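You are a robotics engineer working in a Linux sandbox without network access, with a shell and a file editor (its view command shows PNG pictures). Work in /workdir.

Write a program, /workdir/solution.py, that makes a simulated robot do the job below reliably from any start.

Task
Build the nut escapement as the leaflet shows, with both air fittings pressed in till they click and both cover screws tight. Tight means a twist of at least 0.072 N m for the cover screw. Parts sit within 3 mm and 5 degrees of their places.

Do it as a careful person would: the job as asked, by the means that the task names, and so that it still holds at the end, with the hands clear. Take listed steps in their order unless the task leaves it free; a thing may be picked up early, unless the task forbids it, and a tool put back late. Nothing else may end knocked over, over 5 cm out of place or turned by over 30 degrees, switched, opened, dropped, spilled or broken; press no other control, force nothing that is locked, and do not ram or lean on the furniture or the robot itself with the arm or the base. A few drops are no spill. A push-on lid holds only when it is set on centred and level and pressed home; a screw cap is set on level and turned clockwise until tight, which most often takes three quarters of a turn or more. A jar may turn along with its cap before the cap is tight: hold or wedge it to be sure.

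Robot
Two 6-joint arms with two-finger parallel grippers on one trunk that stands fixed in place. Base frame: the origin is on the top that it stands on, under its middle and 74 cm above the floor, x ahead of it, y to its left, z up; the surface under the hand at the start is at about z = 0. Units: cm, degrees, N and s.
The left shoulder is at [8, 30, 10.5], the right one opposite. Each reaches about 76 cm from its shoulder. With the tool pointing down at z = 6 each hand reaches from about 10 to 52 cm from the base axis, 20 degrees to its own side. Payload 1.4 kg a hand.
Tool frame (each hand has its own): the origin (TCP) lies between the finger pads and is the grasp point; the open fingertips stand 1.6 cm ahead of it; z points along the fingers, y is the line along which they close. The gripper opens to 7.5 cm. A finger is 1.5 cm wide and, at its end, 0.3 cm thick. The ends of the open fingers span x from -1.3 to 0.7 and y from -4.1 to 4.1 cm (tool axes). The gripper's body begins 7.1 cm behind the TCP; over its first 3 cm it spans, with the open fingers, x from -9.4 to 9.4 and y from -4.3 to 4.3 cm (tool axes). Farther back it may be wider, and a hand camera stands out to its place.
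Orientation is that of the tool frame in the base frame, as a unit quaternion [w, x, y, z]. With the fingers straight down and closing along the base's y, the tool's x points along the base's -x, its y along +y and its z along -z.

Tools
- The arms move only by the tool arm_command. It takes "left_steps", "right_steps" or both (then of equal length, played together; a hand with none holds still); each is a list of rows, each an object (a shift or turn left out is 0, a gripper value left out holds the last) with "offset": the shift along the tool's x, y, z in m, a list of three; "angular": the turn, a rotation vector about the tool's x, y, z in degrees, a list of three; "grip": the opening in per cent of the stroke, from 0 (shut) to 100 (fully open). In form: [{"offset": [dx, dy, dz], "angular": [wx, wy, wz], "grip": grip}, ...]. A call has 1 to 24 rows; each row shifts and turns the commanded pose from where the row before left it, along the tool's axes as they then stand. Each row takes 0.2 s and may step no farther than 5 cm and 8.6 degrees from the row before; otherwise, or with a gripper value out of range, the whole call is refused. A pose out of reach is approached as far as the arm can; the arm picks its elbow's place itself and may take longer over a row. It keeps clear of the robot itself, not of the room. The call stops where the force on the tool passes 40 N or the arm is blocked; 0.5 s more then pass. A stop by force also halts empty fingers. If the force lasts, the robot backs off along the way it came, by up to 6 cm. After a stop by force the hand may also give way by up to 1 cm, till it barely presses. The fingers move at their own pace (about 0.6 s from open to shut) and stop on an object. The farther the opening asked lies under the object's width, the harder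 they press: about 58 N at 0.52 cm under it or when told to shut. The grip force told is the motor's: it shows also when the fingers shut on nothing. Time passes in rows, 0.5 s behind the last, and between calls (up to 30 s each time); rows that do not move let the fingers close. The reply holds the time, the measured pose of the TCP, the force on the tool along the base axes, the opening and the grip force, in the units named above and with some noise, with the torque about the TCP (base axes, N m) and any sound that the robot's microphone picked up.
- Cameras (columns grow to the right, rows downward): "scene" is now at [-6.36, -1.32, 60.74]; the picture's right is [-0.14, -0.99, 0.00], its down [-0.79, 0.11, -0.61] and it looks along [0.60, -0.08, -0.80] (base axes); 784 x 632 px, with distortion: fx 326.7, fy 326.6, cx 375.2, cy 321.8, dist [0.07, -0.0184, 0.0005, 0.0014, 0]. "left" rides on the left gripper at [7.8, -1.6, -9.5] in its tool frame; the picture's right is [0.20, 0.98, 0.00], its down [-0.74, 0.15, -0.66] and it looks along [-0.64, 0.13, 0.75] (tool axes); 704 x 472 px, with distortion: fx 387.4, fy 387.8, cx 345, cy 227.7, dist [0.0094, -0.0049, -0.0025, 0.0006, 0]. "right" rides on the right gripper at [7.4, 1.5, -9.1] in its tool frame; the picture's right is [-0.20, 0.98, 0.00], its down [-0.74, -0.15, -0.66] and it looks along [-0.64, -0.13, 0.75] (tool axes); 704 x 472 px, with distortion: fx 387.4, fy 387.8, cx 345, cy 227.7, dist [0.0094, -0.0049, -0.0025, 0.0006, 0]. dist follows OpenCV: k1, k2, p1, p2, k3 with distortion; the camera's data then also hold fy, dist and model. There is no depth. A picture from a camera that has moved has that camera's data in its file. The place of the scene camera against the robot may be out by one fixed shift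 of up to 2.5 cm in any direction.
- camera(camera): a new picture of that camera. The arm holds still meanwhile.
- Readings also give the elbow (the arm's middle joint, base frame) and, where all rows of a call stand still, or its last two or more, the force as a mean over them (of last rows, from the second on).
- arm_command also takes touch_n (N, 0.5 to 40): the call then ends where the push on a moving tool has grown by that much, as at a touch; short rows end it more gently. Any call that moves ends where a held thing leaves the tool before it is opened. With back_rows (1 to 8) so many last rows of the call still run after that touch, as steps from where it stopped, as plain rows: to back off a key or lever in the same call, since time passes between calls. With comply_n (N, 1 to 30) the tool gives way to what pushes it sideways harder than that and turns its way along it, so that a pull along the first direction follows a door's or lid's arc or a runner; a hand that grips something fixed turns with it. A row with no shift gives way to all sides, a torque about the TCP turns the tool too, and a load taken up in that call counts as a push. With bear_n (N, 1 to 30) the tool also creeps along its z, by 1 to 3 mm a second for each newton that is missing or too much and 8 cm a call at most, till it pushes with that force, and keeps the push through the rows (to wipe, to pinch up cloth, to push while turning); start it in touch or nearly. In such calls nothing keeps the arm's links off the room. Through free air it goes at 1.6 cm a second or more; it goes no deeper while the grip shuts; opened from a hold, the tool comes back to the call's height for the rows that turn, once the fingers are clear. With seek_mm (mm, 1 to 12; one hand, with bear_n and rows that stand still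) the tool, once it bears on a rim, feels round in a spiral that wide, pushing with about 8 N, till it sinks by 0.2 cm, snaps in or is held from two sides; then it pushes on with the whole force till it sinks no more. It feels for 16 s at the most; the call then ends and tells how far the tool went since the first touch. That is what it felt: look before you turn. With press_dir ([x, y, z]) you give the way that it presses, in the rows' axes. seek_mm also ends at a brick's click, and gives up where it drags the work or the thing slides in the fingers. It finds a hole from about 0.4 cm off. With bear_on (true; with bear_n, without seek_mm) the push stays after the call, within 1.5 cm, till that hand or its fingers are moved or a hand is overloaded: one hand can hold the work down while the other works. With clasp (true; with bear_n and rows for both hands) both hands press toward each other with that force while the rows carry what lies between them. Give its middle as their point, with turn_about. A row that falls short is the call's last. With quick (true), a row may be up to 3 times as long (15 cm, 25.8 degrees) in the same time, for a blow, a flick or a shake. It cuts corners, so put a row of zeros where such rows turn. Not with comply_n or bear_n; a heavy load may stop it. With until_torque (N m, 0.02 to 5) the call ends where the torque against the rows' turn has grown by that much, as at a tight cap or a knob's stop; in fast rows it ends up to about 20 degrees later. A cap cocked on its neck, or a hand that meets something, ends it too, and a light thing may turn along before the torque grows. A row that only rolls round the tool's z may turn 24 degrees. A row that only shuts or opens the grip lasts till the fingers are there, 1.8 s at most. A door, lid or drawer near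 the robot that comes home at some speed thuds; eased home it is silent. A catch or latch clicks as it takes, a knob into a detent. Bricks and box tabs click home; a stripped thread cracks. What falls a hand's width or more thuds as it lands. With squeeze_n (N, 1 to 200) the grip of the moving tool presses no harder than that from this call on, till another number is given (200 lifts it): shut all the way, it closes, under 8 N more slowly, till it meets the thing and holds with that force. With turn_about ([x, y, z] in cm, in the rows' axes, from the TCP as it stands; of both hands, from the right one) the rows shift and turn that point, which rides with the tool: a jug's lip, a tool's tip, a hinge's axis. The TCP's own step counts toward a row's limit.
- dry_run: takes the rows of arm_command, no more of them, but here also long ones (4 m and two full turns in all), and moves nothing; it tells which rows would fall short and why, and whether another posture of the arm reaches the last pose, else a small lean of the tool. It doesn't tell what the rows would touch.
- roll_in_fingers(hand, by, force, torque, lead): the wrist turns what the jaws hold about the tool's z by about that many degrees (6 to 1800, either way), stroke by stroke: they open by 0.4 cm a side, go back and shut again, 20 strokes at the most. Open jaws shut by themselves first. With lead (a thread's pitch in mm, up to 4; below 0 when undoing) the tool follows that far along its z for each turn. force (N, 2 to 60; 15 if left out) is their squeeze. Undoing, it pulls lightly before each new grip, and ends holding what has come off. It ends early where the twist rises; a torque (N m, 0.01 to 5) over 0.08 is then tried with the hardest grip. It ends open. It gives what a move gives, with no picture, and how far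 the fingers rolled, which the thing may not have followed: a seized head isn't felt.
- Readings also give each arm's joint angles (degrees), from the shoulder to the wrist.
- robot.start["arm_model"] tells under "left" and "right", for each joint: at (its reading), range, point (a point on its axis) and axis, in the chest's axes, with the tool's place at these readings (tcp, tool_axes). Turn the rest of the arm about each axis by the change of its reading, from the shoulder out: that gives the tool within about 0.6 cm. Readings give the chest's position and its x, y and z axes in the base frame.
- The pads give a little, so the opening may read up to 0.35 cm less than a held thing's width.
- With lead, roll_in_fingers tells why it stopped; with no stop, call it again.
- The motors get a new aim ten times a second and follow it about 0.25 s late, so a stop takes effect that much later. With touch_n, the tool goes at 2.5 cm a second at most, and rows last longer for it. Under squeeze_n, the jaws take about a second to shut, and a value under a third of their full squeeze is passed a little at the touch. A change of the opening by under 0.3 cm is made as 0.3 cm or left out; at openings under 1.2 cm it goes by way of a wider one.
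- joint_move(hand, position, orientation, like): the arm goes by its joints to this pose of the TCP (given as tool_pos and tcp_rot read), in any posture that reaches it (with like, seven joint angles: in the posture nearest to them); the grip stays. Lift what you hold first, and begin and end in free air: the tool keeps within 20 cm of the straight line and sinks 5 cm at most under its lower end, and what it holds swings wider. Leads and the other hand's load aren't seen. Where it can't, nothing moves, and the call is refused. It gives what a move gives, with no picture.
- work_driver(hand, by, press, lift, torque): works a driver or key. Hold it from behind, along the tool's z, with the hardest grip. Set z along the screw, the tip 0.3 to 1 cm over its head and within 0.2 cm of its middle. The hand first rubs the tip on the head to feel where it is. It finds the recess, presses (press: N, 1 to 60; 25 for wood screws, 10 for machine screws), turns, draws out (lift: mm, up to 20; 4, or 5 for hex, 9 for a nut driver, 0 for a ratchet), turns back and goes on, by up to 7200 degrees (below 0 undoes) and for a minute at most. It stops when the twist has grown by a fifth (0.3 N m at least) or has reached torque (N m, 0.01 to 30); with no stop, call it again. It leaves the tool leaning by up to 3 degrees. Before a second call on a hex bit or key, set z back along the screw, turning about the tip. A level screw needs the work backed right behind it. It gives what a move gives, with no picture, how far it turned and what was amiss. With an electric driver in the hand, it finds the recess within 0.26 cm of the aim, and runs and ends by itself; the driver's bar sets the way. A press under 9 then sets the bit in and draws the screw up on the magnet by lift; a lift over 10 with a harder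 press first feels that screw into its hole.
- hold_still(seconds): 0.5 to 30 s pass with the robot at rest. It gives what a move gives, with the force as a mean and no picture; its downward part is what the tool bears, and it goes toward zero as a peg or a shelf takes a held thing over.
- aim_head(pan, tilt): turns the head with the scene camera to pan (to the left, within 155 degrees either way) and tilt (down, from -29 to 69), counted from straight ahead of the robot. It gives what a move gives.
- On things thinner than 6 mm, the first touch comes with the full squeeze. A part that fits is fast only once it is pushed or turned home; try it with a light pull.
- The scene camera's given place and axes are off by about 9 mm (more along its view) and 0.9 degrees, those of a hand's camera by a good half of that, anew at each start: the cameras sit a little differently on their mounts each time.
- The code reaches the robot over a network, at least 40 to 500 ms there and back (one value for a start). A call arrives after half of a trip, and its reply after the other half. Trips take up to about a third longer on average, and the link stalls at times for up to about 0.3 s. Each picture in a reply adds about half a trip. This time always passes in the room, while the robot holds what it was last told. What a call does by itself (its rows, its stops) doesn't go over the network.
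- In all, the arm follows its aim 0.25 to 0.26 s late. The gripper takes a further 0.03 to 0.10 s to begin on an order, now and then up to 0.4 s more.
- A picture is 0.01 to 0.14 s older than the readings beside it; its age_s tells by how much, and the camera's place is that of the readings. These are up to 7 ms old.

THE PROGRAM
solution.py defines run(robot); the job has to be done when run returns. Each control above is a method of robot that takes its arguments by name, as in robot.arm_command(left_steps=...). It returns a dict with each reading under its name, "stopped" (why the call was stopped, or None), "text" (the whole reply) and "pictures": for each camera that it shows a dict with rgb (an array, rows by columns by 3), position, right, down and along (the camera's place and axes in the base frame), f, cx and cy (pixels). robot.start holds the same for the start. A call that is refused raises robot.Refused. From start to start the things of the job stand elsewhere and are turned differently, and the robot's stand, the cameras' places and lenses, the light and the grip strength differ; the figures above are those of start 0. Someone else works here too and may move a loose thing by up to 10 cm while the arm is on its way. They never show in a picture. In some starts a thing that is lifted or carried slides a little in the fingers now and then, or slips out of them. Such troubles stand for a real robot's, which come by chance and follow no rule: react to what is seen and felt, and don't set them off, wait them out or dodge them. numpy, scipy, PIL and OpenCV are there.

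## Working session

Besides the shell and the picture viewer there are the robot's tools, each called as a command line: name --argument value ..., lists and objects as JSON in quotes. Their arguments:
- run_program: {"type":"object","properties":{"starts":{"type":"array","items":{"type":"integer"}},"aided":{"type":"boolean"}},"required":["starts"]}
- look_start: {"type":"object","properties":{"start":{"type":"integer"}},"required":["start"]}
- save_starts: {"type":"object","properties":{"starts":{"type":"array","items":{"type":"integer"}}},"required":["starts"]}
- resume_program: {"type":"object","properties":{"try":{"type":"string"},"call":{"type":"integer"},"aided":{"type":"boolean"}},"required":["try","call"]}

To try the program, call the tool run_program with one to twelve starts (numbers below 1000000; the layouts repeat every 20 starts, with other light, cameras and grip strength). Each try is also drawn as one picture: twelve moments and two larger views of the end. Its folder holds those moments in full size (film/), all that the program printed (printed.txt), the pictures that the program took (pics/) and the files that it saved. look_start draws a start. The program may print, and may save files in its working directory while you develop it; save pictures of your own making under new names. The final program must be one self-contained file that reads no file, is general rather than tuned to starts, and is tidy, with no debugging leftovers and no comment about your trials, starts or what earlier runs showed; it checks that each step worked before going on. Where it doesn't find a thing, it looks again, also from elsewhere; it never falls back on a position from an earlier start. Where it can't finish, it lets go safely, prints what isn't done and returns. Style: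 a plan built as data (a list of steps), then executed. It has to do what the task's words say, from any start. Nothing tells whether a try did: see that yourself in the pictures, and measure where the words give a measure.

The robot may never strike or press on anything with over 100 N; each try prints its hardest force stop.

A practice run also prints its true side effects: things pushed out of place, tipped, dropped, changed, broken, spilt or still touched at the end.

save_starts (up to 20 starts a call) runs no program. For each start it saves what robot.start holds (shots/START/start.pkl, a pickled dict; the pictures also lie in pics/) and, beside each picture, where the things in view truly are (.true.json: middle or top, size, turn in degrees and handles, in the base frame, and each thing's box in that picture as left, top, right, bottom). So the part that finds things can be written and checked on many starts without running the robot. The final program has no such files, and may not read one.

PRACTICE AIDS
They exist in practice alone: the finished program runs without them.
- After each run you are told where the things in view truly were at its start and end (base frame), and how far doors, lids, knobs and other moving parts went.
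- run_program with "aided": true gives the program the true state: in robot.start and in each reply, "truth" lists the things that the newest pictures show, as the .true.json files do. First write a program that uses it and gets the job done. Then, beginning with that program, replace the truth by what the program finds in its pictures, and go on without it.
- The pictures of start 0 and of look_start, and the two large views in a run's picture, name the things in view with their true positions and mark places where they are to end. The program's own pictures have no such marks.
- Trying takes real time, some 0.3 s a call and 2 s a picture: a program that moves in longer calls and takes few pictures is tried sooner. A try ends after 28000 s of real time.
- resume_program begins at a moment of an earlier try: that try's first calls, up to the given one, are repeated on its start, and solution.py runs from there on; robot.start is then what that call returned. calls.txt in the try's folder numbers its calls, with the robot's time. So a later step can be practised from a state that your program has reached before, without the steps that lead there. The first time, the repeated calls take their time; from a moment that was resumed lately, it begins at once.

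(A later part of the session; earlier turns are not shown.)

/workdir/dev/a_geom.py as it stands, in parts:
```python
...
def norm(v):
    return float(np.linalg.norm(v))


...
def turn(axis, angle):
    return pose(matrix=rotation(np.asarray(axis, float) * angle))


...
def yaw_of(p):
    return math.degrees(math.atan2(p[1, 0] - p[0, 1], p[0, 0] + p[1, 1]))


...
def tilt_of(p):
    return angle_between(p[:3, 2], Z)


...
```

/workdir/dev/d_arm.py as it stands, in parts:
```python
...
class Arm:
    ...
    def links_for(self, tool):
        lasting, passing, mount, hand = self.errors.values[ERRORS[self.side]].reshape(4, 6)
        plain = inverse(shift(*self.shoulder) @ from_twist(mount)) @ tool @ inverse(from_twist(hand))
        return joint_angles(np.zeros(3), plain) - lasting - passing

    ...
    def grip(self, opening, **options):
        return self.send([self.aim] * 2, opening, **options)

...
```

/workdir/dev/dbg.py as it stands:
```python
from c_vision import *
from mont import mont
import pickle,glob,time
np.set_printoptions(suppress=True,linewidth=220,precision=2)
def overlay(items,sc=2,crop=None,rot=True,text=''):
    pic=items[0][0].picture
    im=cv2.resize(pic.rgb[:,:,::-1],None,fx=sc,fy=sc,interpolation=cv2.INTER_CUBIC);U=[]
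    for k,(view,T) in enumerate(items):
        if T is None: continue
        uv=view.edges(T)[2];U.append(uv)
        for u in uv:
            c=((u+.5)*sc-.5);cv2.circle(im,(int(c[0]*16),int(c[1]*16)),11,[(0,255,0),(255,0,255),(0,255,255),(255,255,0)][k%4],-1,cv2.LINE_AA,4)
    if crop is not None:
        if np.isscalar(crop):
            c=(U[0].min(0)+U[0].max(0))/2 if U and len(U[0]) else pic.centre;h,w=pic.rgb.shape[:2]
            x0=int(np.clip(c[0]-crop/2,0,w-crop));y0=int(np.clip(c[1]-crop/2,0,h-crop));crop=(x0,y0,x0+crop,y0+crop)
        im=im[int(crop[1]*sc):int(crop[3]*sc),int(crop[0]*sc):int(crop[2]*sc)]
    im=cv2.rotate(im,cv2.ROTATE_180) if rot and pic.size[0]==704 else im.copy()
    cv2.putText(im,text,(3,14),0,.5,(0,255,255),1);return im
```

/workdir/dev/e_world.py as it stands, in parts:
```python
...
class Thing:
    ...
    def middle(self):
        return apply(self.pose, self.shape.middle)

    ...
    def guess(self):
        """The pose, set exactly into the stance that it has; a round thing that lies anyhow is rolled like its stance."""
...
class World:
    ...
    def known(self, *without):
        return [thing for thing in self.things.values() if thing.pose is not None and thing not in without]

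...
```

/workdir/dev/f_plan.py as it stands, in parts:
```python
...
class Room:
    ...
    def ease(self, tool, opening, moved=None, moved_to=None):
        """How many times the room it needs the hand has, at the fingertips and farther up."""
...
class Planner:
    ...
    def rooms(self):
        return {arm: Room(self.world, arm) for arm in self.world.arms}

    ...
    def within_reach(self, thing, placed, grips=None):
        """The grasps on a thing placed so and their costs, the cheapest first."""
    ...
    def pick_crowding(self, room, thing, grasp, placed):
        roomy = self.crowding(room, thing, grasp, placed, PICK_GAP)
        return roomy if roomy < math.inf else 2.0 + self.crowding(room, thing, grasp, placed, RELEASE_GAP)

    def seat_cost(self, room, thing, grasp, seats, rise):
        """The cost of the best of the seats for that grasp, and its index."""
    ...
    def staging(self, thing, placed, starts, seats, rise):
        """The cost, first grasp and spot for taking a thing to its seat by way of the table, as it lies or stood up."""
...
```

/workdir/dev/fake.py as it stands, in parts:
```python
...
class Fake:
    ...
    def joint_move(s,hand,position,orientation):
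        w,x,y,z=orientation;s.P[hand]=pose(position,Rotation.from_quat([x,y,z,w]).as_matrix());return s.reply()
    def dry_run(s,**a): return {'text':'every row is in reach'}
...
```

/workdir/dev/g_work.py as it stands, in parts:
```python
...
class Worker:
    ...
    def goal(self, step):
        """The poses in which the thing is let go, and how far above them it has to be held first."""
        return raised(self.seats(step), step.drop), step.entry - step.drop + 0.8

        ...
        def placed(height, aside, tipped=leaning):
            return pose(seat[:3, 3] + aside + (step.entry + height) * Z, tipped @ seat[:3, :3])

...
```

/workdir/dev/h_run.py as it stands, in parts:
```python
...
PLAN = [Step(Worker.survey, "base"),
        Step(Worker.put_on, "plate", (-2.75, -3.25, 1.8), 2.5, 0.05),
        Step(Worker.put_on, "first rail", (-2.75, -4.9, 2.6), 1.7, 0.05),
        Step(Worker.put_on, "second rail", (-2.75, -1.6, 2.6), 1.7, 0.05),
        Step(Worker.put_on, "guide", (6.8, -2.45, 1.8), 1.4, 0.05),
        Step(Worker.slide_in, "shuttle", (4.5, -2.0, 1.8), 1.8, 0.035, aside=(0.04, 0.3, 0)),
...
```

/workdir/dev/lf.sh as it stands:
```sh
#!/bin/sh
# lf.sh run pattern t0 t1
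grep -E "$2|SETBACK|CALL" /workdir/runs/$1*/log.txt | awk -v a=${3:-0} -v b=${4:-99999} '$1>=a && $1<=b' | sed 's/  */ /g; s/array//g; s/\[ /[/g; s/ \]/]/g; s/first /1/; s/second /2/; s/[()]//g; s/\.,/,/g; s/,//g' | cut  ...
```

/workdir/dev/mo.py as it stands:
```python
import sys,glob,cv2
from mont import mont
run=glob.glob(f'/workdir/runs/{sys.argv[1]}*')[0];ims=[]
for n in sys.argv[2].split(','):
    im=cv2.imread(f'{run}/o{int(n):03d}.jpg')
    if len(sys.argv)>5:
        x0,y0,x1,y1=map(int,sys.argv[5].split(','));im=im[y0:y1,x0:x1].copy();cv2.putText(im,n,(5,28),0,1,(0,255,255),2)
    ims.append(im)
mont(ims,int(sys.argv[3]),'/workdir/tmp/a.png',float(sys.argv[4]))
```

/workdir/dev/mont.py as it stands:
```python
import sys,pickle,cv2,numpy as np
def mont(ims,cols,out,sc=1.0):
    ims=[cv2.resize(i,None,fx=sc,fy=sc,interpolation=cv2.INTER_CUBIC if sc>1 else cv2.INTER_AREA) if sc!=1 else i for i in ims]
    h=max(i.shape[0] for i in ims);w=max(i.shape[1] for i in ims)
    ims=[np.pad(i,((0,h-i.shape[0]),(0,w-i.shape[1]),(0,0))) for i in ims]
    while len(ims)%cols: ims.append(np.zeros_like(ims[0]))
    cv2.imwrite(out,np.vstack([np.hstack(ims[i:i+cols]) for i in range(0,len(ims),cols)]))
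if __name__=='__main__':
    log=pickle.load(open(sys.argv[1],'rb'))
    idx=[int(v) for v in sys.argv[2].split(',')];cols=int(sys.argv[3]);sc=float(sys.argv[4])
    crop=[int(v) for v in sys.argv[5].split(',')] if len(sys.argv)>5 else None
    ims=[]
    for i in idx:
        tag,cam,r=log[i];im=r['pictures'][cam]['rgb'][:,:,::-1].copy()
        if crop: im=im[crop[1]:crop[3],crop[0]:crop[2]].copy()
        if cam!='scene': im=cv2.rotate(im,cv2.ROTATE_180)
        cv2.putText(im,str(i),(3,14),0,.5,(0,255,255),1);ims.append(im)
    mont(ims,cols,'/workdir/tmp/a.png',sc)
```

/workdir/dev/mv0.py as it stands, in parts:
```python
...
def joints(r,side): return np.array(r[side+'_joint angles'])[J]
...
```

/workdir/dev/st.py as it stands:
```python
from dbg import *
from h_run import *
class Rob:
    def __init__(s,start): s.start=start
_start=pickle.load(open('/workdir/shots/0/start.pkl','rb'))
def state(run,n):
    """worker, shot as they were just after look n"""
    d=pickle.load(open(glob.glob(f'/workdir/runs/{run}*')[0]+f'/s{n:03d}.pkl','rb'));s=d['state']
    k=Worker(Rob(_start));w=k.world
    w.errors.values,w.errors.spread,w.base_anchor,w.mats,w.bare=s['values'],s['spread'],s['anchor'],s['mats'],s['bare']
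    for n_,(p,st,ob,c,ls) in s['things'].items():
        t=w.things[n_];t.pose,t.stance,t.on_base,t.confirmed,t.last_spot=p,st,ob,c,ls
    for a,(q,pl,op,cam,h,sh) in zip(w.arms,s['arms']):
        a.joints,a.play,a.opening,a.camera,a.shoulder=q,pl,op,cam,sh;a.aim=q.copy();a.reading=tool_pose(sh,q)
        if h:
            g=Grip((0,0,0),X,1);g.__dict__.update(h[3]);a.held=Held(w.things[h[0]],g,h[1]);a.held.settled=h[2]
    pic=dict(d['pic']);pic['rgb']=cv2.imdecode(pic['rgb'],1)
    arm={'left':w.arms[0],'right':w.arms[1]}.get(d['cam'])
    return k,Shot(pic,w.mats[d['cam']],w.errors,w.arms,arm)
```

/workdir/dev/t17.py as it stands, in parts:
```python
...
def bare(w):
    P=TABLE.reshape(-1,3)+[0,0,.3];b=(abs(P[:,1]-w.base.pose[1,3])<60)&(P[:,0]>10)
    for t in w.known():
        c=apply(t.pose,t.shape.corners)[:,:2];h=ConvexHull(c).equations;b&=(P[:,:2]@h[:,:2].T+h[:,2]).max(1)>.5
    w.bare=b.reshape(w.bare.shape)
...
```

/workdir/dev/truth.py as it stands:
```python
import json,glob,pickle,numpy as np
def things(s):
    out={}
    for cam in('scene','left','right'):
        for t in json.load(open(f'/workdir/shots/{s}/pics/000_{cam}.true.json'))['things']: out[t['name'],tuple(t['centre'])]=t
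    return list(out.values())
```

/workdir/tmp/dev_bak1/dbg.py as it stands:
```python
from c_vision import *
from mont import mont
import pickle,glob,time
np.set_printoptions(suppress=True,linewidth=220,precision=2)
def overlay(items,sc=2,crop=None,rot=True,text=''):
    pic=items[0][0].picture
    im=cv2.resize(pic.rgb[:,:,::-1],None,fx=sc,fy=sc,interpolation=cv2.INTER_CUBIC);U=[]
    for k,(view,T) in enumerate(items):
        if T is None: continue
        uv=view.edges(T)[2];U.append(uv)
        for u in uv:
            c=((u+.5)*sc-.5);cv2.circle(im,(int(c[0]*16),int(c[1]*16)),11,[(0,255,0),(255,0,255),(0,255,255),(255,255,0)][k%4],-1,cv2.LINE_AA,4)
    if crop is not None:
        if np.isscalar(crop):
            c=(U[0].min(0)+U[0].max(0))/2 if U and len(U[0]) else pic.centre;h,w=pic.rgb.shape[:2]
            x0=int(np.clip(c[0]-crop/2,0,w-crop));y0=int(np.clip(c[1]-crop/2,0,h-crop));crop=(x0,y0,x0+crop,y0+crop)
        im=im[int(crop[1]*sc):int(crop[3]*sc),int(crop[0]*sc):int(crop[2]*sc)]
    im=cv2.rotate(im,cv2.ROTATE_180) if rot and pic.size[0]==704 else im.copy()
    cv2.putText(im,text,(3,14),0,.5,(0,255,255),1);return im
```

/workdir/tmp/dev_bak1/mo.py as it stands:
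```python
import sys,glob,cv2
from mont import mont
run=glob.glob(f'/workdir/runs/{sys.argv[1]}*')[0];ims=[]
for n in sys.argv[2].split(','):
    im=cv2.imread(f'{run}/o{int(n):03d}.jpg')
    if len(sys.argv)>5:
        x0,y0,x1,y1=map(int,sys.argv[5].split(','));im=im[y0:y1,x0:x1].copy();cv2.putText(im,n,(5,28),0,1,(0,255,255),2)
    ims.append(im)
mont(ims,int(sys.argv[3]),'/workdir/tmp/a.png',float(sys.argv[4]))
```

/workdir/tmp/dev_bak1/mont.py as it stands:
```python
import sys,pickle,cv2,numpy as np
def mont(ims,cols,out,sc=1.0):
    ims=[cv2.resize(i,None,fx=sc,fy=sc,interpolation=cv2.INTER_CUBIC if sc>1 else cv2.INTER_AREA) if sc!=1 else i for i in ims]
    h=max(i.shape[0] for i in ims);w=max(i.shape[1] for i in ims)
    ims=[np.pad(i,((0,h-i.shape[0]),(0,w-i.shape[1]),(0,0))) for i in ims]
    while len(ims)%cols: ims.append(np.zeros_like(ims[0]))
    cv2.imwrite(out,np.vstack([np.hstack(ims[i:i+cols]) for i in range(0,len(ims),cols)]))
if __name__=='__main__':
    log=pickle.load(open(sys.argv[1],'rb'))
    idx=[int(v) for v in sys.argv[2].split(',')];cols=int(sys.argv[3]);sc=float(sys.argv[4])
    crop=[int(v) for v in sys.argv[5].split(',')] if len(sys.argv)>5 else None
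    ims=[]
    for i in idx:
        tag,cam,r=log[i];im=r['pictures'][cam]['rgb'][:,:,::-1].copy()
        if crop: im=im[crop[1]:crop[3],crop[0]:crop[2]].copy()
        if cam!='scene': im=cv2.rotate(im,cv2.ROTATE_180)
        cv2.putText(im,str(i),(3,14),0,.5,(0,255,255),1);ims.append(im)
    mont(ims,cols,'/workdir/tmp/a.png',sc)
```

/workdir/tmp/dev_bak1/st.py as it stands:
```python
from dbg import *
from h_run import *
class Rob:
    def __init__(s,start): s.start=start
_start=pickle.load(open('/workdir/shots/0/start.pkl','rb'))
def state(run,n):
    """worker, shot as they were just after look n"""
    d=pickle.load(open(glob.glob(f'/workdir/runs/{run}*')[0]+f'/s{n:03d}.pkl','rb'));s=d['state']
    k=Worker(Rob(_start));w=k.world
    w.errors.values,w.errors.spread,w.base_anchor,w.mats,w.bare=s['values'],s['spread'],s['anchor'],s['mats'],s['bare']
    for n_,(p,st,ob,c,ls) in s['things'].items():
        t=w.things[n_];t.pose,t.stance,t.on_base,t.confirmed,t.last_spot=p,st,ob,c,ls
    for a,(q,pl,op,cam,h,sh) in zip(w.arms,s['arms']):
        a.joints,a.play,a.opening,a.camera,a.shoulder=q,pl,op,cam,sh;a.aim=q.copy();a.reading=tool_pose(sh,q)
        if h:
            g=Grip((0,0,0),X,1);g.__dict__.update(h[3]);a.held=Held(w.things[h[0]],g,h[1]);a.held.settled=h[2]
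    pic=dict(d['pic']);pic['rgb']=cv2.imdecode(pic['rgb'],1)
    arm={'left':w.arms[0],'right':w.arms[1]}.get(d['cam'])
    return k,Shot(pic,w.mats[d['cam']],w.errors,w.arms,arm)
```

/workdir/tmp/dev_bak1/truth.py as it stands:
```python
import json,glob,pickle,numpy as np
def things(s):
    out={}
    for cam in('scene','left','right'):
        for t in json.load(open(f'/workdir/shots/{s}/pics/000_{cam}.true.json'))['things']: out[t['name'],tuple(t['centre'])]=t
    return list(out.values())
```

```bash
cd /workdir/dev; sh lf.sh 025_start59 "plan|held|SITS|ENTER|closed|LET_GO|RECOVER|seen 2?.*fit|forget .*fit|SET_DOWN" 528 800 160 | head -60; python3 mo.py 025_start59 57,59,60,62,63,64,66,68,70 3 0.45
```

```text
 528.6 #56 SITS 1fitting True [-0.07 0.01 0.02 -0.04 -0.1 1.27] sup 0.90
 528.6 #56 plan 2fitting 'right' [0.  0.  1.9] 'tilt 30' [-9 10 134 66 -3 3.] False [35.18 -50.32 0.52]
 534.3 #57 seen 2fitting [15.7 -29.61 0.52] yaw 69 tilt 88 sup 0.93 in 0.85 out 0.99 vis 0.95 
 534.3 #57 plan 2fitting 'right' [0.  0.  1.9] 'tilt 30' [-10 10 134 66 -3 4.] False [18.46 -20.28 0.52]
 538.5 #58 seen 2fitting [15.69 -29.64 0.45] yaw 70 tilt 88 sup 0.92 in 0.86 out 1.00 vis 0.95 
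 549.6 #58 closed 1.13 1.28
 549.6 #58 SET_DOWN
 560.5 #59 held 2fitting [0.07 -0.09 -0. -2.62 -0.31 -1.99] sup 0.85 n 70 open 1.13 true err [0.06 0.17 -0.32] tilt 90.7/89
 566.5 #59 LET_GO
 569.4 #59 plan 2fitting 'left' [0.  0.  1.9] 'tilt 40' [-75 30 98 18 -4 -6.] True None
 581.9 #60 seen 2fitting [18.81 -19.31 0.53] yaw 154 tilt 88 sup 0.73 in 0.80 out 0.99 vis 0.96 
 581.9 #60 plan 2fitting 'right' [0.  0.  1.6] 'tilt 10' [50 1 131 57 3 -20.] False [12. -10.36 0.52]
 598.2 #61 seen 2fitting [18.61 -19.45 0.55] yaw 151 tilt 88 sup 0.77 in 0.87 out 0.99 vis 1.00 
 598.2 #61 plan 2fitting 'right' [0.  0.  1.6] 'tilt 10' [49 1 131 57 3 -17.] False [12. -10.36 0.52]
 602.6 #62 seen 2fitting [18.52 -19.37 0.55] yaw 149 tilt 88 sup 0.76 in 0.84 out 0.99 vis 1.00 
 613.8 #62 closed 1.1 1.28
 613.8 #62 SET_DOWN
 632.4 #63 held 2fitting [-0.11 -0.02 0. -8.82 0.92 -1.23] sup 0.88 n 79 open 1.1 true err [0.17 0.15 0.12] tilt 63.7/62
 647.9 #63 LET_GO
 653.0 #63 plan 2fitting 'left' [0.  0.  1.9] 'tilt 40' [-76 8 128 10 8 8.] True None
 669.3 #64 forget 2fitting
 669.3 #64 seen 2fitting [22.27 -6.2 2.78] yaw 61 tilt 110 sup 0.70 in 0.80 out 0.35 vis 0.92 loose
 669.3 #64 plan 2fitting None True None
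 686.9 #65 seen 2fitting [22.99 -4.17 5.46] yaw 173 tilt 93 sup 0.70 in 0.80 out 0.90 vis 1.00 loose
 686.9 #65 plan 2fitting 'left' [0.  0.  1.9] 'tilt 50' [-52 -1 131 13 28 29.] True None
 702.2 #66 seen 2fitting [24.08 -4.88 4.04] yaw 15 tilt 91 sup 0.72 in 0.86 out 0.28 vis 0.91 loose
 702.2 #66 plan 2fitting 'right' [0.  0.  1.6] 'tilt 11' [66 11 108 54 10 -33.] False [27.18 -19.68 0.52]
 719.5 #67 seen 2fitting [26.51 -4.61 5.74] yaw -180 tilt 92 sup 0.67 in 0.82 out 0.60 vis 1.00 loose
 719.5 #67 plan 2fitting 'left' [0.  0.  1.9] 'tilt 50' [-46 6 122 19 34 30.] True None
 735.5 #68 seen 2fitting [29.41 -5.86 4.07] yaw -74 tilt 93 sup 0.77 in 0.75 out 0.56 vis 0.95 loose
 735.5 #68 plan 2fitting 'left' [0.  0.  1.6] 'tilt 22' [-49 21 98 44 2 -61.] False [12.46 -10.28 0.52]
 745.4 #69 seen 2fitting [28.74 -6.62 3.55] yaw -75 tilt 88 sup 0.68 in 0.99 out 0.11 vis 0.34 loose
 745.4 #69 plan 2fitting None True None
 761.4 #70 seen 2fitting [28.6 -6.57 3.33] yaw -70 tilt 89 sup 0.80 in 0.99 out 0.02 vis 0.33 loose
 761.4 #70 plan 2fitting None True None
 769.9 #71 seen 2fitting [30.19 -9.32 5.96] yaw -105 tilt 93 sup 0.72 in 0.78 out 0.50 vis 0.98 loose
 769.9 #71 plan 2fitting 'left' [0.  0.  1.9] 'tilt 50' [-69 25 94 38 -43 -48.] True None
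 784.7 #72 forget 2fitting
 784.7 #72 seen 2fitting [46.32 -16.78 2.38] yaw 24 tilt 94 sup 0.74 in 0.81 out 0.56 vis 1.00 loose
 784.7 #72 SETBACK the 2fitting doesn't stay put
 784.7 #72 RECOVER
 793.4 #72 plan 2fitting 'right' [0.  0.  1.6] 'tilt 13' [18 26 93 53 11 88.] False [15.13 -0.04 0.52]
```

View /workdir/tmp/a.png

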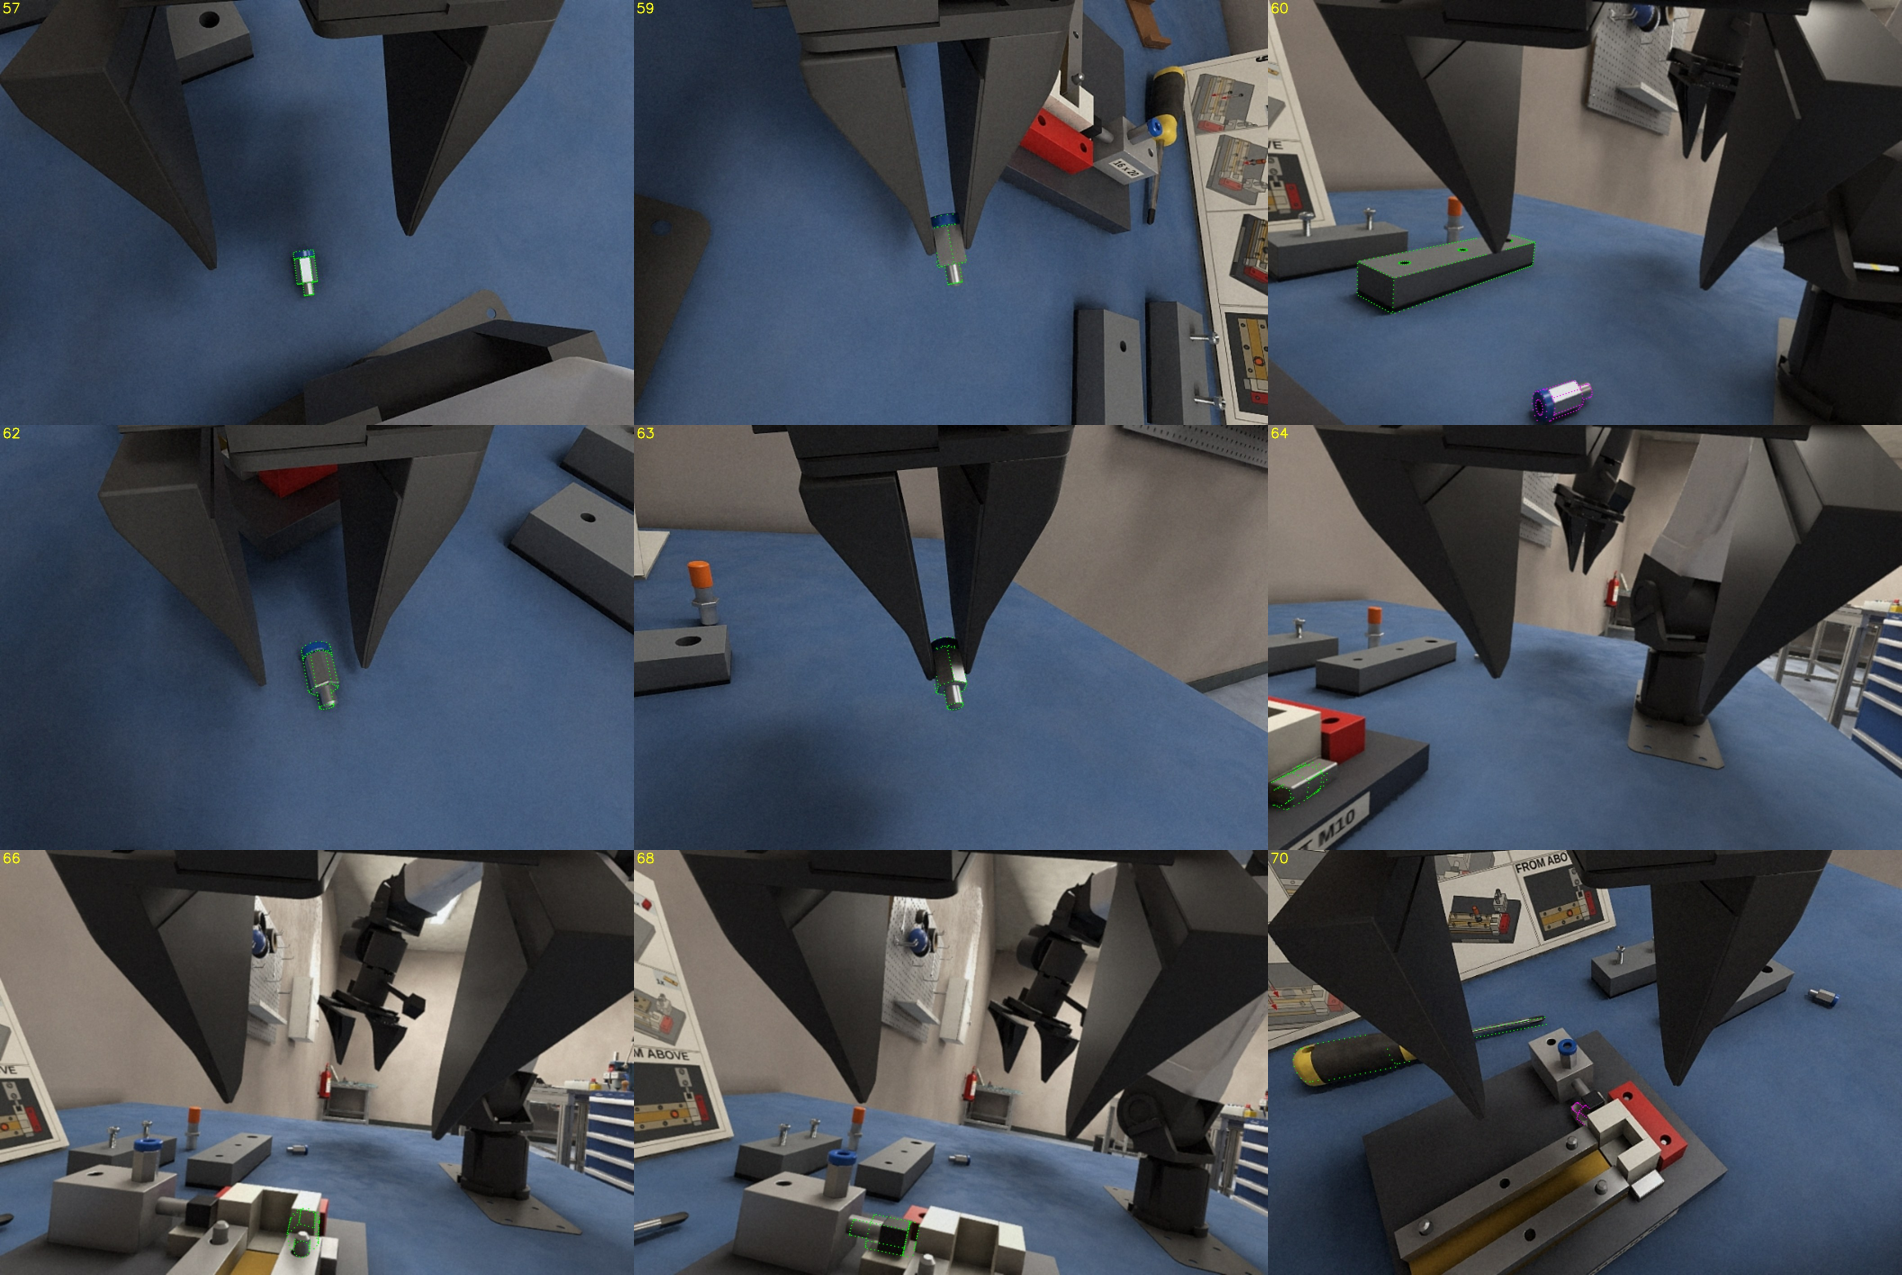

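```bash
cd /workdir/dev; sh lf.sh 025_start42 "plan .*fit|held .*fit|SITS .*fit|closed|RECOVER|seen .*fit|SET_DOWN" 380 1000 140 | head -64
```

```text
 385.4 #38 closed 1.91 2.0
 441.6 #43 closed 2.3 2.4
 555.4 #50 closed 2.95 3.0
 600.4 #53 plan 1fitting 'left' [0.  0.  1.9] 'tilt 40' [-73 57 49 42 30 33.] True None
 614.5 #54 seen 1fitting [18.13 -28.36 0.51] yaw 155 tilt 88 sup 0.84 in 0.87 out 0.99 vis 1.00 
 614.5 #54 plan 1fitting 'left' [0.  0.  1.9] 'tilt 40' [-73 57 49 41 29 32.] True None
 619.5 #55 seen 1fitting [17.93 -28.5 0.76] yaw 155 tilt 88 sup 0.85 in 0.80 out 0.94 vis 1.00 
 633.9 #55 closed 0.97 1.28
 642.9 #56 held 1fitting [0. -0. -0. 0. 0. 0.] sup 0.82 n 86 open 0.97 true err [0.08 0. -0.09] tilt 9.6/10
 646.5 #57 held 1fitting [0.02 -0.07 -0.01 -2.78 0.97 2.48] sup 0.82 n 89 open 0.97 true err [0.02 0.09 0.05] tilt 9.8/12
 662.5 #57 CALL arm_command stopped in row 1 left hand: the held thing left the tool; the commanded pose is now the measured one | []
 662.5 #57 SETBACK the 1fitting slipped out of the fingers
 662.5 #57 RECOVER
 682.6 #58 SITS 1fitting False
 685.1 #59 seen 1fitting [45.23 4.05 0.57] yaw 177 tilt 88 sup 0.79 in 0.78 out 0.96 vis 0.38 
 685.1 #59 plan 1fitting None True None
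 725.8 #62 seen 1fitting [39.42 -6.19 4.84] yaw -146 tilt 87 sup 0.92 in 0.89 out 0.54 vis 0.96 loose
 725.8 #62 plan 1fitting 'right' [-0.35 0.  1.35] 'tilt 20' [33 22 92 47 -2 3.] False [48. -52.36 0.52]
 744.2 #63 seen 1fitting [39.31 -5.51 4.97] yaw -149 tilt 90 sup 0.92 in 0.90 out 0.83 vis 0.79 loose
 744.2 #63 plan 1fitting None True None
 753.7 #64 seen 1fitting [39.48 -5.95 4.62] yaw -145 tilt 89 sup 0.92 in 0.90 out 0.91 vis 0.85 loose
 753.7 #64 plan 1fitting None True None
 769.0 #65 seen 1fitting [39.11 -5.81 4.42] yaw -156 tilt 89 sup 0.78 in 0.86 out 0.57 vis 0.49 loose
 769.0 #65 plan 1fitting None True None
 769.0 #65 SETBACK no grasp fits the 1fitting where it lies
 769.0 #65 RECOVER
 787.1 #66 SITS 1fitting False
 789.5 #67 seen 1fitting [39.32 -5.52 4.85] yaw -146 tilt 87 sup 0.91 in 0.84 out 0.95 vis 0.78 loose
 789.5 #67 plan 1fitting 'right' [-0.35 0.  1.35] 'tilt 10' [33 33 75 63 -3 2.] False [40. -52.36 0.52]
 801.7 #68 seen 1fitting [39.22 -5.48 4.93] yaw -148 tilt 88 sup 0.94 in 0.89 out 0.85 vis 0.76 loose
 801.7 #68 plan 1fitting 'right' [-0.35 0.  1.35] 'tilt 30' [34 14 105 32 -0 5.] False [40. -52.36 0.52]
 810.9 #69 seen 1fitting [39.27 -5.6 5.12] yaw -147 tilt 89 sup 0.91 in 0.92 out 0.82 vis 0.84 loose
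 810.9 #69 plan 1fitting 'left' [0.  0.  1.6] 'tilt 20' [-46 41 62 57 9 9.] False [21.34 -5.24 0.52]
 826.0 #70 seen 1fitting [39.47 -6.08 4.84] yaw -144 tilt 89 sup 0.84 in 0.90 out 0.84 vis 0.91 loose
 826.0 #70 plan 1fitting None True None
 840.9 #71 seen 1fitting [39.36 -5.6 4.74] yaw -143 tilt 86 sup 0.92 in 0.86 out 0.93 vis 0.68 loose
 840.9 #71 plan 1fitting 'right' [-0.35 0.  1.35] 'tilt 30' [33 14 105 32 -2 7.] False [42. -52.36 0.52]
 847.3 #72 seen 1fitting [39.22 -5.58 5.12] yaw -143 tilt 86 sup 0.91 in 0.91 out 0.79 vis 0.87 loose
 847.3 #72 plan 1fitting 'left' [0.  0.  1.9] 'tilt 40' [-44 22 98 20 14 5.] True None
 860.3 #73 seen 1fitting [39.48 -6.17 4.96] yaw -146 tilt 88 sup 0.86 in 0.78 out 0.90 vis 0.95 loose
 860.3 #73 plan 1fitting 'right' [-0.35 0.  1.35] 'tilt 30' [33 14 105 32 -2 4.] False [40. -52.36 0.52]
 874.6 #74 seen 1fitting [39.27 -5.59 5.05] yaw -144 tilt 87 sup 0.92 in 0.90 out 0.73 vis 0.79 loose
 874.6 #74 plan 1fitting 'left' [0.  0.  1.9] 'tilt 40' [-44 22 99 20 13 5.] True None
 887.7 #75 seen 1fitting [39.49 -6.2 4.93] yaw -146 tilt 88 sup 0.83 in 0.79 out 0.92 vis 0.95 loose
 887.7 #75 plan 1fitting 'right' [-0.35 0.  1.35] 'tilt 30' [33 14 105 32 -1 4.] False [42. -52.36 0.52]
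 902.3 #76 seen 1fitting [39.45 -5.57 4.97] yaw -147 tilt 88 sup 0.92 in 0.85 out 0.80 vis 0.78 loose
 902.3 #76 SETBACK the 1fitting doesn't stay put
 902.3 #76 RECOVER
 910.4 #77 SITS 1fitting False
 912.9 #78 seen 1fitting [39.37 -5.62 4.86] yaw -147 tilt 89 sup 0.92 in 0.84 out 0.94 vis 0.72 loose
 912.9 #78 plan 1fitting None True None
 912.9 #79 seen 1fitting [39.48 -5.5 4.67] yaw -148 tilt 88 sup 0.93 in 0.84 out 0.94 vis 0.68 loose
 912.9 #79 plan 1fitting 'right' [-0.35 0.  1.35] 'tilt 10' [34 33 75 63 -2 4.] False [31.54 -52.28 0.52]
 932.9 #80 seen 1fitting [39.25 -5.54 4.94] yaw -146 tilt 87 sup 0.93 in 0.95 out 0.88 vis 0.81 loose
 932.9 #80 plan 1fitting 'right' [-0.35 0.  1.35] 'tilt 11' [33 33 75 63 -3 2.] False [31.54 -52.28 0.52]
 941.6 #81 seen 1fitting [39.21 -5.6 5.] yaw -146 tilt 86 sup 0.93 in 0.93 out 0.88 vis 0.77 loose
 959.0 #81 closed 2.59 2.7
 959.0 #81 SET_DOWN
 966.7 #82 held 1fitting [-0. -0.04 0.03 -0.09 2.48 -0.03] sup 0.85 n 94 open 2.59 true err [0.23 0.26 -0.2] tilt 87.9/89
 975.4 #82 plan 1fitting 'right' [0.  0.  1.9] 'tilt 40' [-26 15 115 46 40 83.] True None
 980.0 #83 seen 1fitting [31.71 -50.93 0.55] yaw 159 tilt 88 sup 0.84 in 0.86 out 0.99 vis 1.00 
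 980.0 #83 plan 1fitting 'right' [0.  0.  1.9] 'tilt 40' [-26 15 116 46 41 84.] True None
 984.0 #84 seen 1fitting [31.73 -50.82 0.57] yaw 158 tilt 88 sup 0.88 in 0.84 out 0.99 vis 1.00 
 992.3 #84 closed 1.08 1.28
```

```bash
cd /workdir/dev; sh lf.sh 025_start56 "plan|seen plate |RECOVER" 60 260 140 | head -24; grep -n dry_run /workdir/runs/025_start56/calls.txt | head; cat t17.py
```

```text
 63.8 #12 seen plate [13.94 24.14 1.62] yaw 91 tilt 0 sup 0.95 in 0.91 out 0.98 vis 0.78 
 63.8 #12 plan plate 'left' [-2.  0.  0.4] 'tilt 30' [-68 9 131 67 -6 20.] False [24. 49. 0.]
 80.1 #13 seen plate [13.92 24.46 1.63] yaw 91 tilt 0 sup 0.95 in 0.92 out 0.98 vis 0.60 
 80.1 #13 plan plate 'right' [-2.  0.  0.4] 'tilt 40' [79 32 90 17 -10 -10.] False [52. -41. 0.]
 95.1 #14 seen plate [14.08 24.5 1.6] yaw 91 tilt 0 sup 0.95 in 0.91 out 0.98 vis 0.81 
 95.1 #14 plan plate 'right' [-4.  0.  0.4] 'tilt 30' [79 35 81 33 -8 -12.] True None
 97.5 #15 seen plate [13.88 24.53 1.59] yaw 92 tilt 0 sup 0.95 in 0.94 out 0.98 vis 0.84 
 97.5 #15 plan plate 'right' [-2.  0.  0.4] 'tilt 40' [79 32 90 17 -10 -11.] False [52. -41. 0.]
 99.8 #16 seen plate [13.9 24.49 1.61] yaw 91 tilt 0 sup 0.94 in 0.91 out 0.98 vis 0.81 
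 99.8 #16 plan plate 'right' [-2.  0.  0.4] 'tilt 40' [79 32 90 16 -10 -11.] False [52. -41. 0.]
 99.8 #16 plan plate 'right' [-4.  0.  0.4] 'tilt 30' [79 35 81 33 -8 -12.] True None
 104.3 #16 plan plate 'right' [-4.  0.  0.4] 'tilt 30' [79 35 81 33 -8 -12.] True None
 104.3 #16 plan plate 'right' [-4.  0.  0.4] 'tilt 30' [79 35 81 33 -8 -12.] True None
 104.3 #16 SETBACK the plate doesn't stay put
 104.3 #16 RECOVER
 108.7 #16 plan plate 'right' [-4.  0.  0.4] 'tilt 30' [79 35 81 33 -8 -12.] True None
 108.7 #17 seen plate [13.95 24.48 1.58] yaw 91 tilt 0 sup 0.95 in 0.93 out 0.98 vis 0.85 
 108.7 #17 plan plate 'right' [-4.  0.  0.4] 'tilt 30' [79 35 81 33 -8 -12.] True None
 108.7 #17 plan plate 'right' [-4.  0.  0.4] 'tilt 30' [79 35 81 33 -8 -12.] True None
 108.7 #17 plan plate 'right' [-4.  0.  0.4] 'tilt 30' [79 35 81 33 -8 -12.] True None
 108.7 #17 plan plate 'right' [-4.  0.  0.4] 'tilt 30' [79 35 81 33 -8 -12.] True None
 108.7 #17 plan plate 'right' [-4.  0.  0.4] 'tilt 30' [79 35 81 33 -8 -12.] True None
 108.7 #17 plan plate 'right' [-4.  0.  0.4] 'tilt 30' [79 35 81 33 -8 -12.] True None
 108.7 #17 plan plate 'right' [-4.  0.  0.4] 'tilt 30' [79 35 81 33 -8 -12.] True None
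42:42 101.1 s dry_run
45:45 104.4 s dry_run
46:46 105.6 s dry_run
47:47 106.8 s dry_run
51:51 111.3 s dry_run
52:52 112.4 s dry_run
53:53 113.5 s dry_run
54:54 114.7 s dry_run
55:55 115.8 s dry_run
56:56 116.9 s dry_run
from mock import *
from f_plan import *
from truth import things
import sys
SEAT={'plate':((-2.75,-3.25,1.8),3.3),'first rail':((-2.75,-4.9,2.6),2.5),'second rail':((-2.75,-1.6,2.6),2.5),'guide':((6.8,-2.45,1.8),2.2),'shuttle':((4.5,-2,1.8),2.6),'cylinder':((4.5,4.75,1.8),2),
'first fitting':((4.5,3.45,3.8),1.6),'second fitting':((4.5,6.05,3.8),1.6),'cover':((-2.75,-3.25,3.6),1.65),'first screw':((-2.75,-4.9,1.85),3.35),'second screw':((-2.75,-1.6,1.85),3.35),'sensor':((-.15,-3.25,3.7),2.4)}
YB={}
def build(s):
    st=pickle.load(open(f'/workdir/shots/{s}/start.pkl','rb'));w=World(Rob(st));T=things(s);used=set()
    for th in w.things.values():
        for i,t in enumerate(T):
            if t['name']==tname(th.name) and i not in used:
                used.add(i)
                if 'fitting' in th.name:
                    th.stance=th.stances[0];P=turn(Z,t['yaw']+90)@th.stance;th.pose=shift(*(np.array(t['centre'])-apply(P,th.shape.middle))*[1,1,0])@P
                else:
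                    th.pose=truth_pose(t,th)
                    if t['tilt']>3: th.pose[2,3]=1.2
                    th.stance=shift(z=th.pose[2,3])
                break
    if w.base.pose is None:
        y=w.things['stand'].pose[1,3]+23.7 if w.things['stand'].pose is not None else 2.2
        w.base.pose=flat(w.things['stand'].pose[0,3]-5.2,y,yaw=-90)
    if w.things['leaflet'].pose is None: w.things['leaflet'].pose=flat(66.5,w.base.pose[1,3],yaw=-90)
    return w
def bare(w):
    P=TABLE.reshape(-1,3)+[0,0,.3];b=(abs(P[:,1]-w.base.pose[1,3])<60)&(P[:,0]>10)
    for t in w.known():
        c=apply(t.pose,t.shape.corners)[:,:2];h=ConvexHull(c).equations;b&=(P[:,:2]@h[:,:2].T+h[:,2]).max(1)>.5
    w.bare=b.reshape(w.bare.shape)
if __name__=='__main__':
  for s in range(int(sys.argv[1]),int(sys.argv[2])):
    w=build(s);pl=Planner(w);out=[];t0=time.time()
    for n,(p,rise) in SEAT.items():
        th=w.things[n];seats=np.array([w.base.pose@shift(*p)@turn(Z,a) for a in np.arange(0,360,th.period if th.period>60 else 15)])
        txt=n.split()[-1][:3]+':'
        if th.pose is None: th.pose=seats[0];continue
        for k in range(3):
            bare(w);g,dest,final=pl.next_move(th,seats,rise)
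            if g is None: txt+='FAIL%s'%th.middle.round();break
            txt+=g.arm.side[0].upper()+'%.0f'%tilt_of(th.pose@g.tool@turn(X,180))
            th.pose=dest
            if final: break
            th.stance=th.stance if 'fit' in n else UPRIGHT;txt+='>'
        th.pose=seats[0];out.append(txt)
    print(s,'%.0f'%w.base.pose[1,3],' '.join(out),'%.0fs'%(time.time()-t0),flush=True)
```

```bash
cd /workdir/dev; sed -n 38,46p /workdir/runs/025_start56/calls.txt; cat > t44.py <<'E'
from st import *
k,sh=state('025_start56',16);w=k.world;th=w.things['plate']
print([ (a.side,a.joints.round(),a.shoulder) for a in w.arms])
print([(t.name,t.middle.round(1).tolist(),round(yaw_of(t.pose))) for t in w.known() if norm(t.middle-th.middle)<20])
pl=k.planner;rooms=pl.rooms();out=[]
for cost,g in pl.within_reach(th,th.guess()):
    T=th.guess()@g.tool;e=rooms[g.arm].ease(T,g.grip.width+1,th,th.guess())
    if e[0]>0.3:
        q=g.arm.links_for(T);print(g.arm.side,g.grip.point[0],'%.1f'%cost,q.round(),'tilt %.0f'%tilt_of(T@turn(X,180)),'ease %.2f %.2f'%e);out.append((g.arm.side,q.round(1).tolist()))
print(out)
E
python3 t44.py
```

```text
38 97.5 s arm_command
39 97.6 s camera
40 99.8 s arm_command
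41 99.9 s camera
42 101.1 s dry_run
43 103.1 s arm_command
44 104.3 s arm_command
45 104.4 s dry_run
46 105.6 s dry_run
[('left', array([ 52., -20., 118.,  60.,  -0.,   0.]), array([ 5.98, 30.02, 10.5 ])), ('right', array([ 79.,  21.,  95.,  24., -10., -11.]), array([  5.98, -29.98,  10.5 ]))]
[('plate', [13.9, 24.5, 1.6], 92), ('first rail', [25.0, 24.8, 1.7], 91), ('second rail', [20.4, 24.7, 1.7], 91), ('plate rest', [19.2, 24.0, 0.3], 91)]
left -2.0 3.2 [-67.   8. 132.  67.  -6.  20.] tilt 30 ease 0.70 0.70
left 0.0 3.2 [-67.  15. 132.  70.  -9.  18.] tilt 40 ease 1.37 1.37
right -2.0 3.2 [ 79.  32.  90.  17. -10. -11.] tilt 40 ease 1.72 1.72
right 0.0 3.4 [ 79.  31.  98.  -0. -11.  -9.] tilt 50 ease 0.62 0.62
left -2.0 3.8 [-69.  18. 127.  71.  -8.  17.] tilt 40 ease 1.74 2.67
right -2.0 4.4 [ 78.  27. 104.  -2. -12.  -9.] tilt 50 ease 0.62 0.62
right -4.0 5.3 [ 79.  35.  81.  33.  -8. -12.] tilt 30 ease 2.83 2.83
left -4.0 5.7 [-69.  12. 127.  68.  -5.  19.] tilt 30 ease 2.34 2.71
right -4.0 6.2 [ 78.  28.  96.  14. -10. -11.] tilt 40 ease 1.59 1.59
left -4.0 6.9 [-70.  22. 122.  73.  -7.  16.] tilt 40 ease 1.76 1.76
right -4.0 7.4 [ 78.  23. 110.  -4. -12. -10.] tilt 50 ease 0.62 0.62
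right 0.0 9.8 [ 75.  32.  95.   2. -22.  -3.] tilt 51 ease 0.36 0.36
right 0.0 9.8 [ 83.  29. 100.  -2.  -1. -16.] tilt 51 ease 0.36 0.36
right 2.0 10.8 [ 76.  36.  89.   5. -21.  -2.] tilt 51 ease 0.36 0.36
right -2.0 10.8 [ 74.  28. 101.   0. -22.  -3.] tilt 51 ease 0.36 0.36
right -2.0 10.8 [ 82.  25. 106.  -4.  -1. -16.] tilt 51 ease 0.36 0.36
right 4.0 13.8 [ 76.  40.  82.   8. -21.  -2.] tilt 51 ease 0.36 0.36
right -4.0 13.8 [ 73.  25. 107.  -1. -23.  -4.] tilt 51 ease 0.36 0.36
right -4.0 13.8 [ 82.  22. 111.  -6.  -1. -16.] tilt 51 ease 0.36 0.36
[('left', [-67.1, 7.9, 131.9, 67.2, -6.2, 20.1]), ('left', [-67.2, 14.9, 132.1, 69.7, -9.1, 18.0]), ('right', [79.0, 31.8, 90.0, 16.6, -9.8, -10.6]), ('right', [78.8, 30.7, 98.0, -0.3, -11.3, -9.1]), ('left', [-68.8, 18.3, 127.4, 71.3, -8.1, 16.7]), ('right', [78.2, 26.9, 104.0, -2.4, -11.7, -9.5]), ('right', [79.2, 35.0, 80.6, 32.8, -8.1, -11.8]), ('left', [-68.8, 11.6, 127.4, 68.2, -5.4, 18.6]), ('right', [78.4, 27.8, 96.3, 14.4, -10.2, -11.0]), ('left', [-70.3, 21.6, 122.4, 73.1, -7.2, 15.5]), ('right', [77.6, 23.3, 109.6, -4.3, -12.2, -9.9]), ('right', [75.0, 32.0, 95.1, 2.5, -21.9, -2.6]), ('right', [82.8, 29.2, 99.9, -2.2, -0.6, -15.7]), ('right', [75.6, 35.9, 88.7, 4.8, -21.4, -2.2]), ('right', [74.2, 28.3, 101.0, 0.4, -22.4, -3.2]), ('right', [82.4, 25.4, 105.8, -4.4, -0.9, -15.9]), ('right', [76.3, 40.0, 81.7, 7.5, -20.9, -1.7]), ('right', [73.4, 24.7, 106.6, -1.3, -23.0, -3.7]), ('right', [81.9, 21.7, 111.4, -6.2, -1.2, -16.2])]
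```

```bash
cd /workdir/dev; cat > t45.py <<'E'
from st import *
k,sh=state('025_start56',16);w=k.world;th=w.things['plate'];pl=k.planner
a=w.arms[1];pl.failed=[(a,np.array([79,32,90,17,-10,-11.]))]*6+[(a,np.array([79,35,81,33,-8,-12.]))]*6
seats,rise=k.goal(PLAN[1]);rooms=pl.rooms();placed=th.guess()
starts=[(c+pl.pick_crowding(rooms[g.arm],th,g,placed),g) for c,g in pl.within_reach(th,placed)];starts=sorted([s for s in starts if s[0]<1e9],key=lambda s:s[0])
for c,g in starts: print('%.1f'%c,g.arm.side,g.grip.point,tilt_of(placed@g.tool@turn(X,180)),pl.seat_cost(rooms[g.arm],th,g,seats,rise))
r=pl.staging(th,placed,starts,seats,rise);print(r[0],r[1] and r[1].arm.side,r[2])
cv2.imwrite('/workdir/tmp/a.png',cv2.resize(w.bare[::-1,::-1].astype(np.uint8)*255,None,fx=6,fy=6,interpolation=0))
E
python3 t45.py
cat > /workdir/solution.py <<'E'
import numpy as np
from scipy.spatial.transform import Rotation as R
def T(p=(0,0,0),ax=None,a=0):
    m=np.eye(4);m[:3,3]=p
    if ax is not None: m[:3,:3]=R.from_rotvec(np.eye(3)[ax]*a,degrees=True).as_matrix()
    return m
def fk(s,q): return T(s,2,q[0])@T((2,0,0),1,q[1])@T((0,0,26.4),1,q[2]-13.78)@T((0,0,25.22),1,q[3]+13.78)@T((0,0,7.4),0,q[4])@T((0,0,0),2,q[5])@T((4.4,0,16.63))
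def run(robot):
    S={'left':(5.98,30.02,10.5),'right':(5.98,-29.98,10.5)}
    def cur(side):
        r=robot.hold_still(seconds=.5);w,x,y,z=r[side+'_tcp_rot'];m=T(r[side+'_tool_pos']);m[:3,:3]=R.from_quat([x,y,z,w]).as_matrix();return m
    def dry(side,c,q):
        d=np.linalg.inv(c)@fk(S[side],q)
        print(side,q,robot.dry_run(**{side+'_steps':[{'offset':(d[:3,3]/100).tolist(),'angular':R.from_matrix(d[:3,:3]).as_rotvec(degrees=True).tolist()}]})['text'][:230].replace('\n',' '))
    def go(side,q):
        g=fk(S[side],q);x,y,z,w=R.from_matrix(g[:3,:3]).as_quat()
        try: print(robot.joint_move(hand=side,position=g[:3,3].tolist(),orientation=[w,x,y,z])['stopped'])
        except robot.Refused as e: print('refused',e)
    c=cur('right')
    for q in([79,32,90,17,-10,-11],[79,35,81,33,-8,-12],[76,35,81,33,-8,-12],[73,35,81,33,-8,-12],[79,30,88,33,-8,-12]): dry('right',c,q)
    go('right',[40,0,110,50,0,0]);go('right',[-52,-20,118,60,0,0]);go('left',[0,-10,118,70,0,0]);go('left',[-60,-5,120,72,0,18])
    c=cur('left')
    for q in([-67,8,132,67,-6,20],[-67,15,132,70,-9,18],[-69,18,127,71,-8,17],[-69,12,127,68,-5,19]): dry('left',c,q)
E
```

```text
4.5 left [-2.   0.   0.4] 40.00000000000001 (inf, 0)
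4.7 left [0.  0.  0.4] 40.00000000000001 (inf, 0)
6.4 left [-4.   0.   0.4] 29.999999999999993 (inf, 0)
8.0 left [-4.   0.   0.4] 40.00000000000001 (inf, 0)
28.4 right [-2.   0.   0.4] 40.00000000000001 (np.float64(inf), np.int64(1))
30.0 right [-4.   0.   0.4] 29.999999999999993 (np.float64(3.944087768444581), np.int64(1))
31.5 right [-4.   0.   0.4] 40.00000000000001 (np.float64(inf), np.int64(1))
inf None None
```

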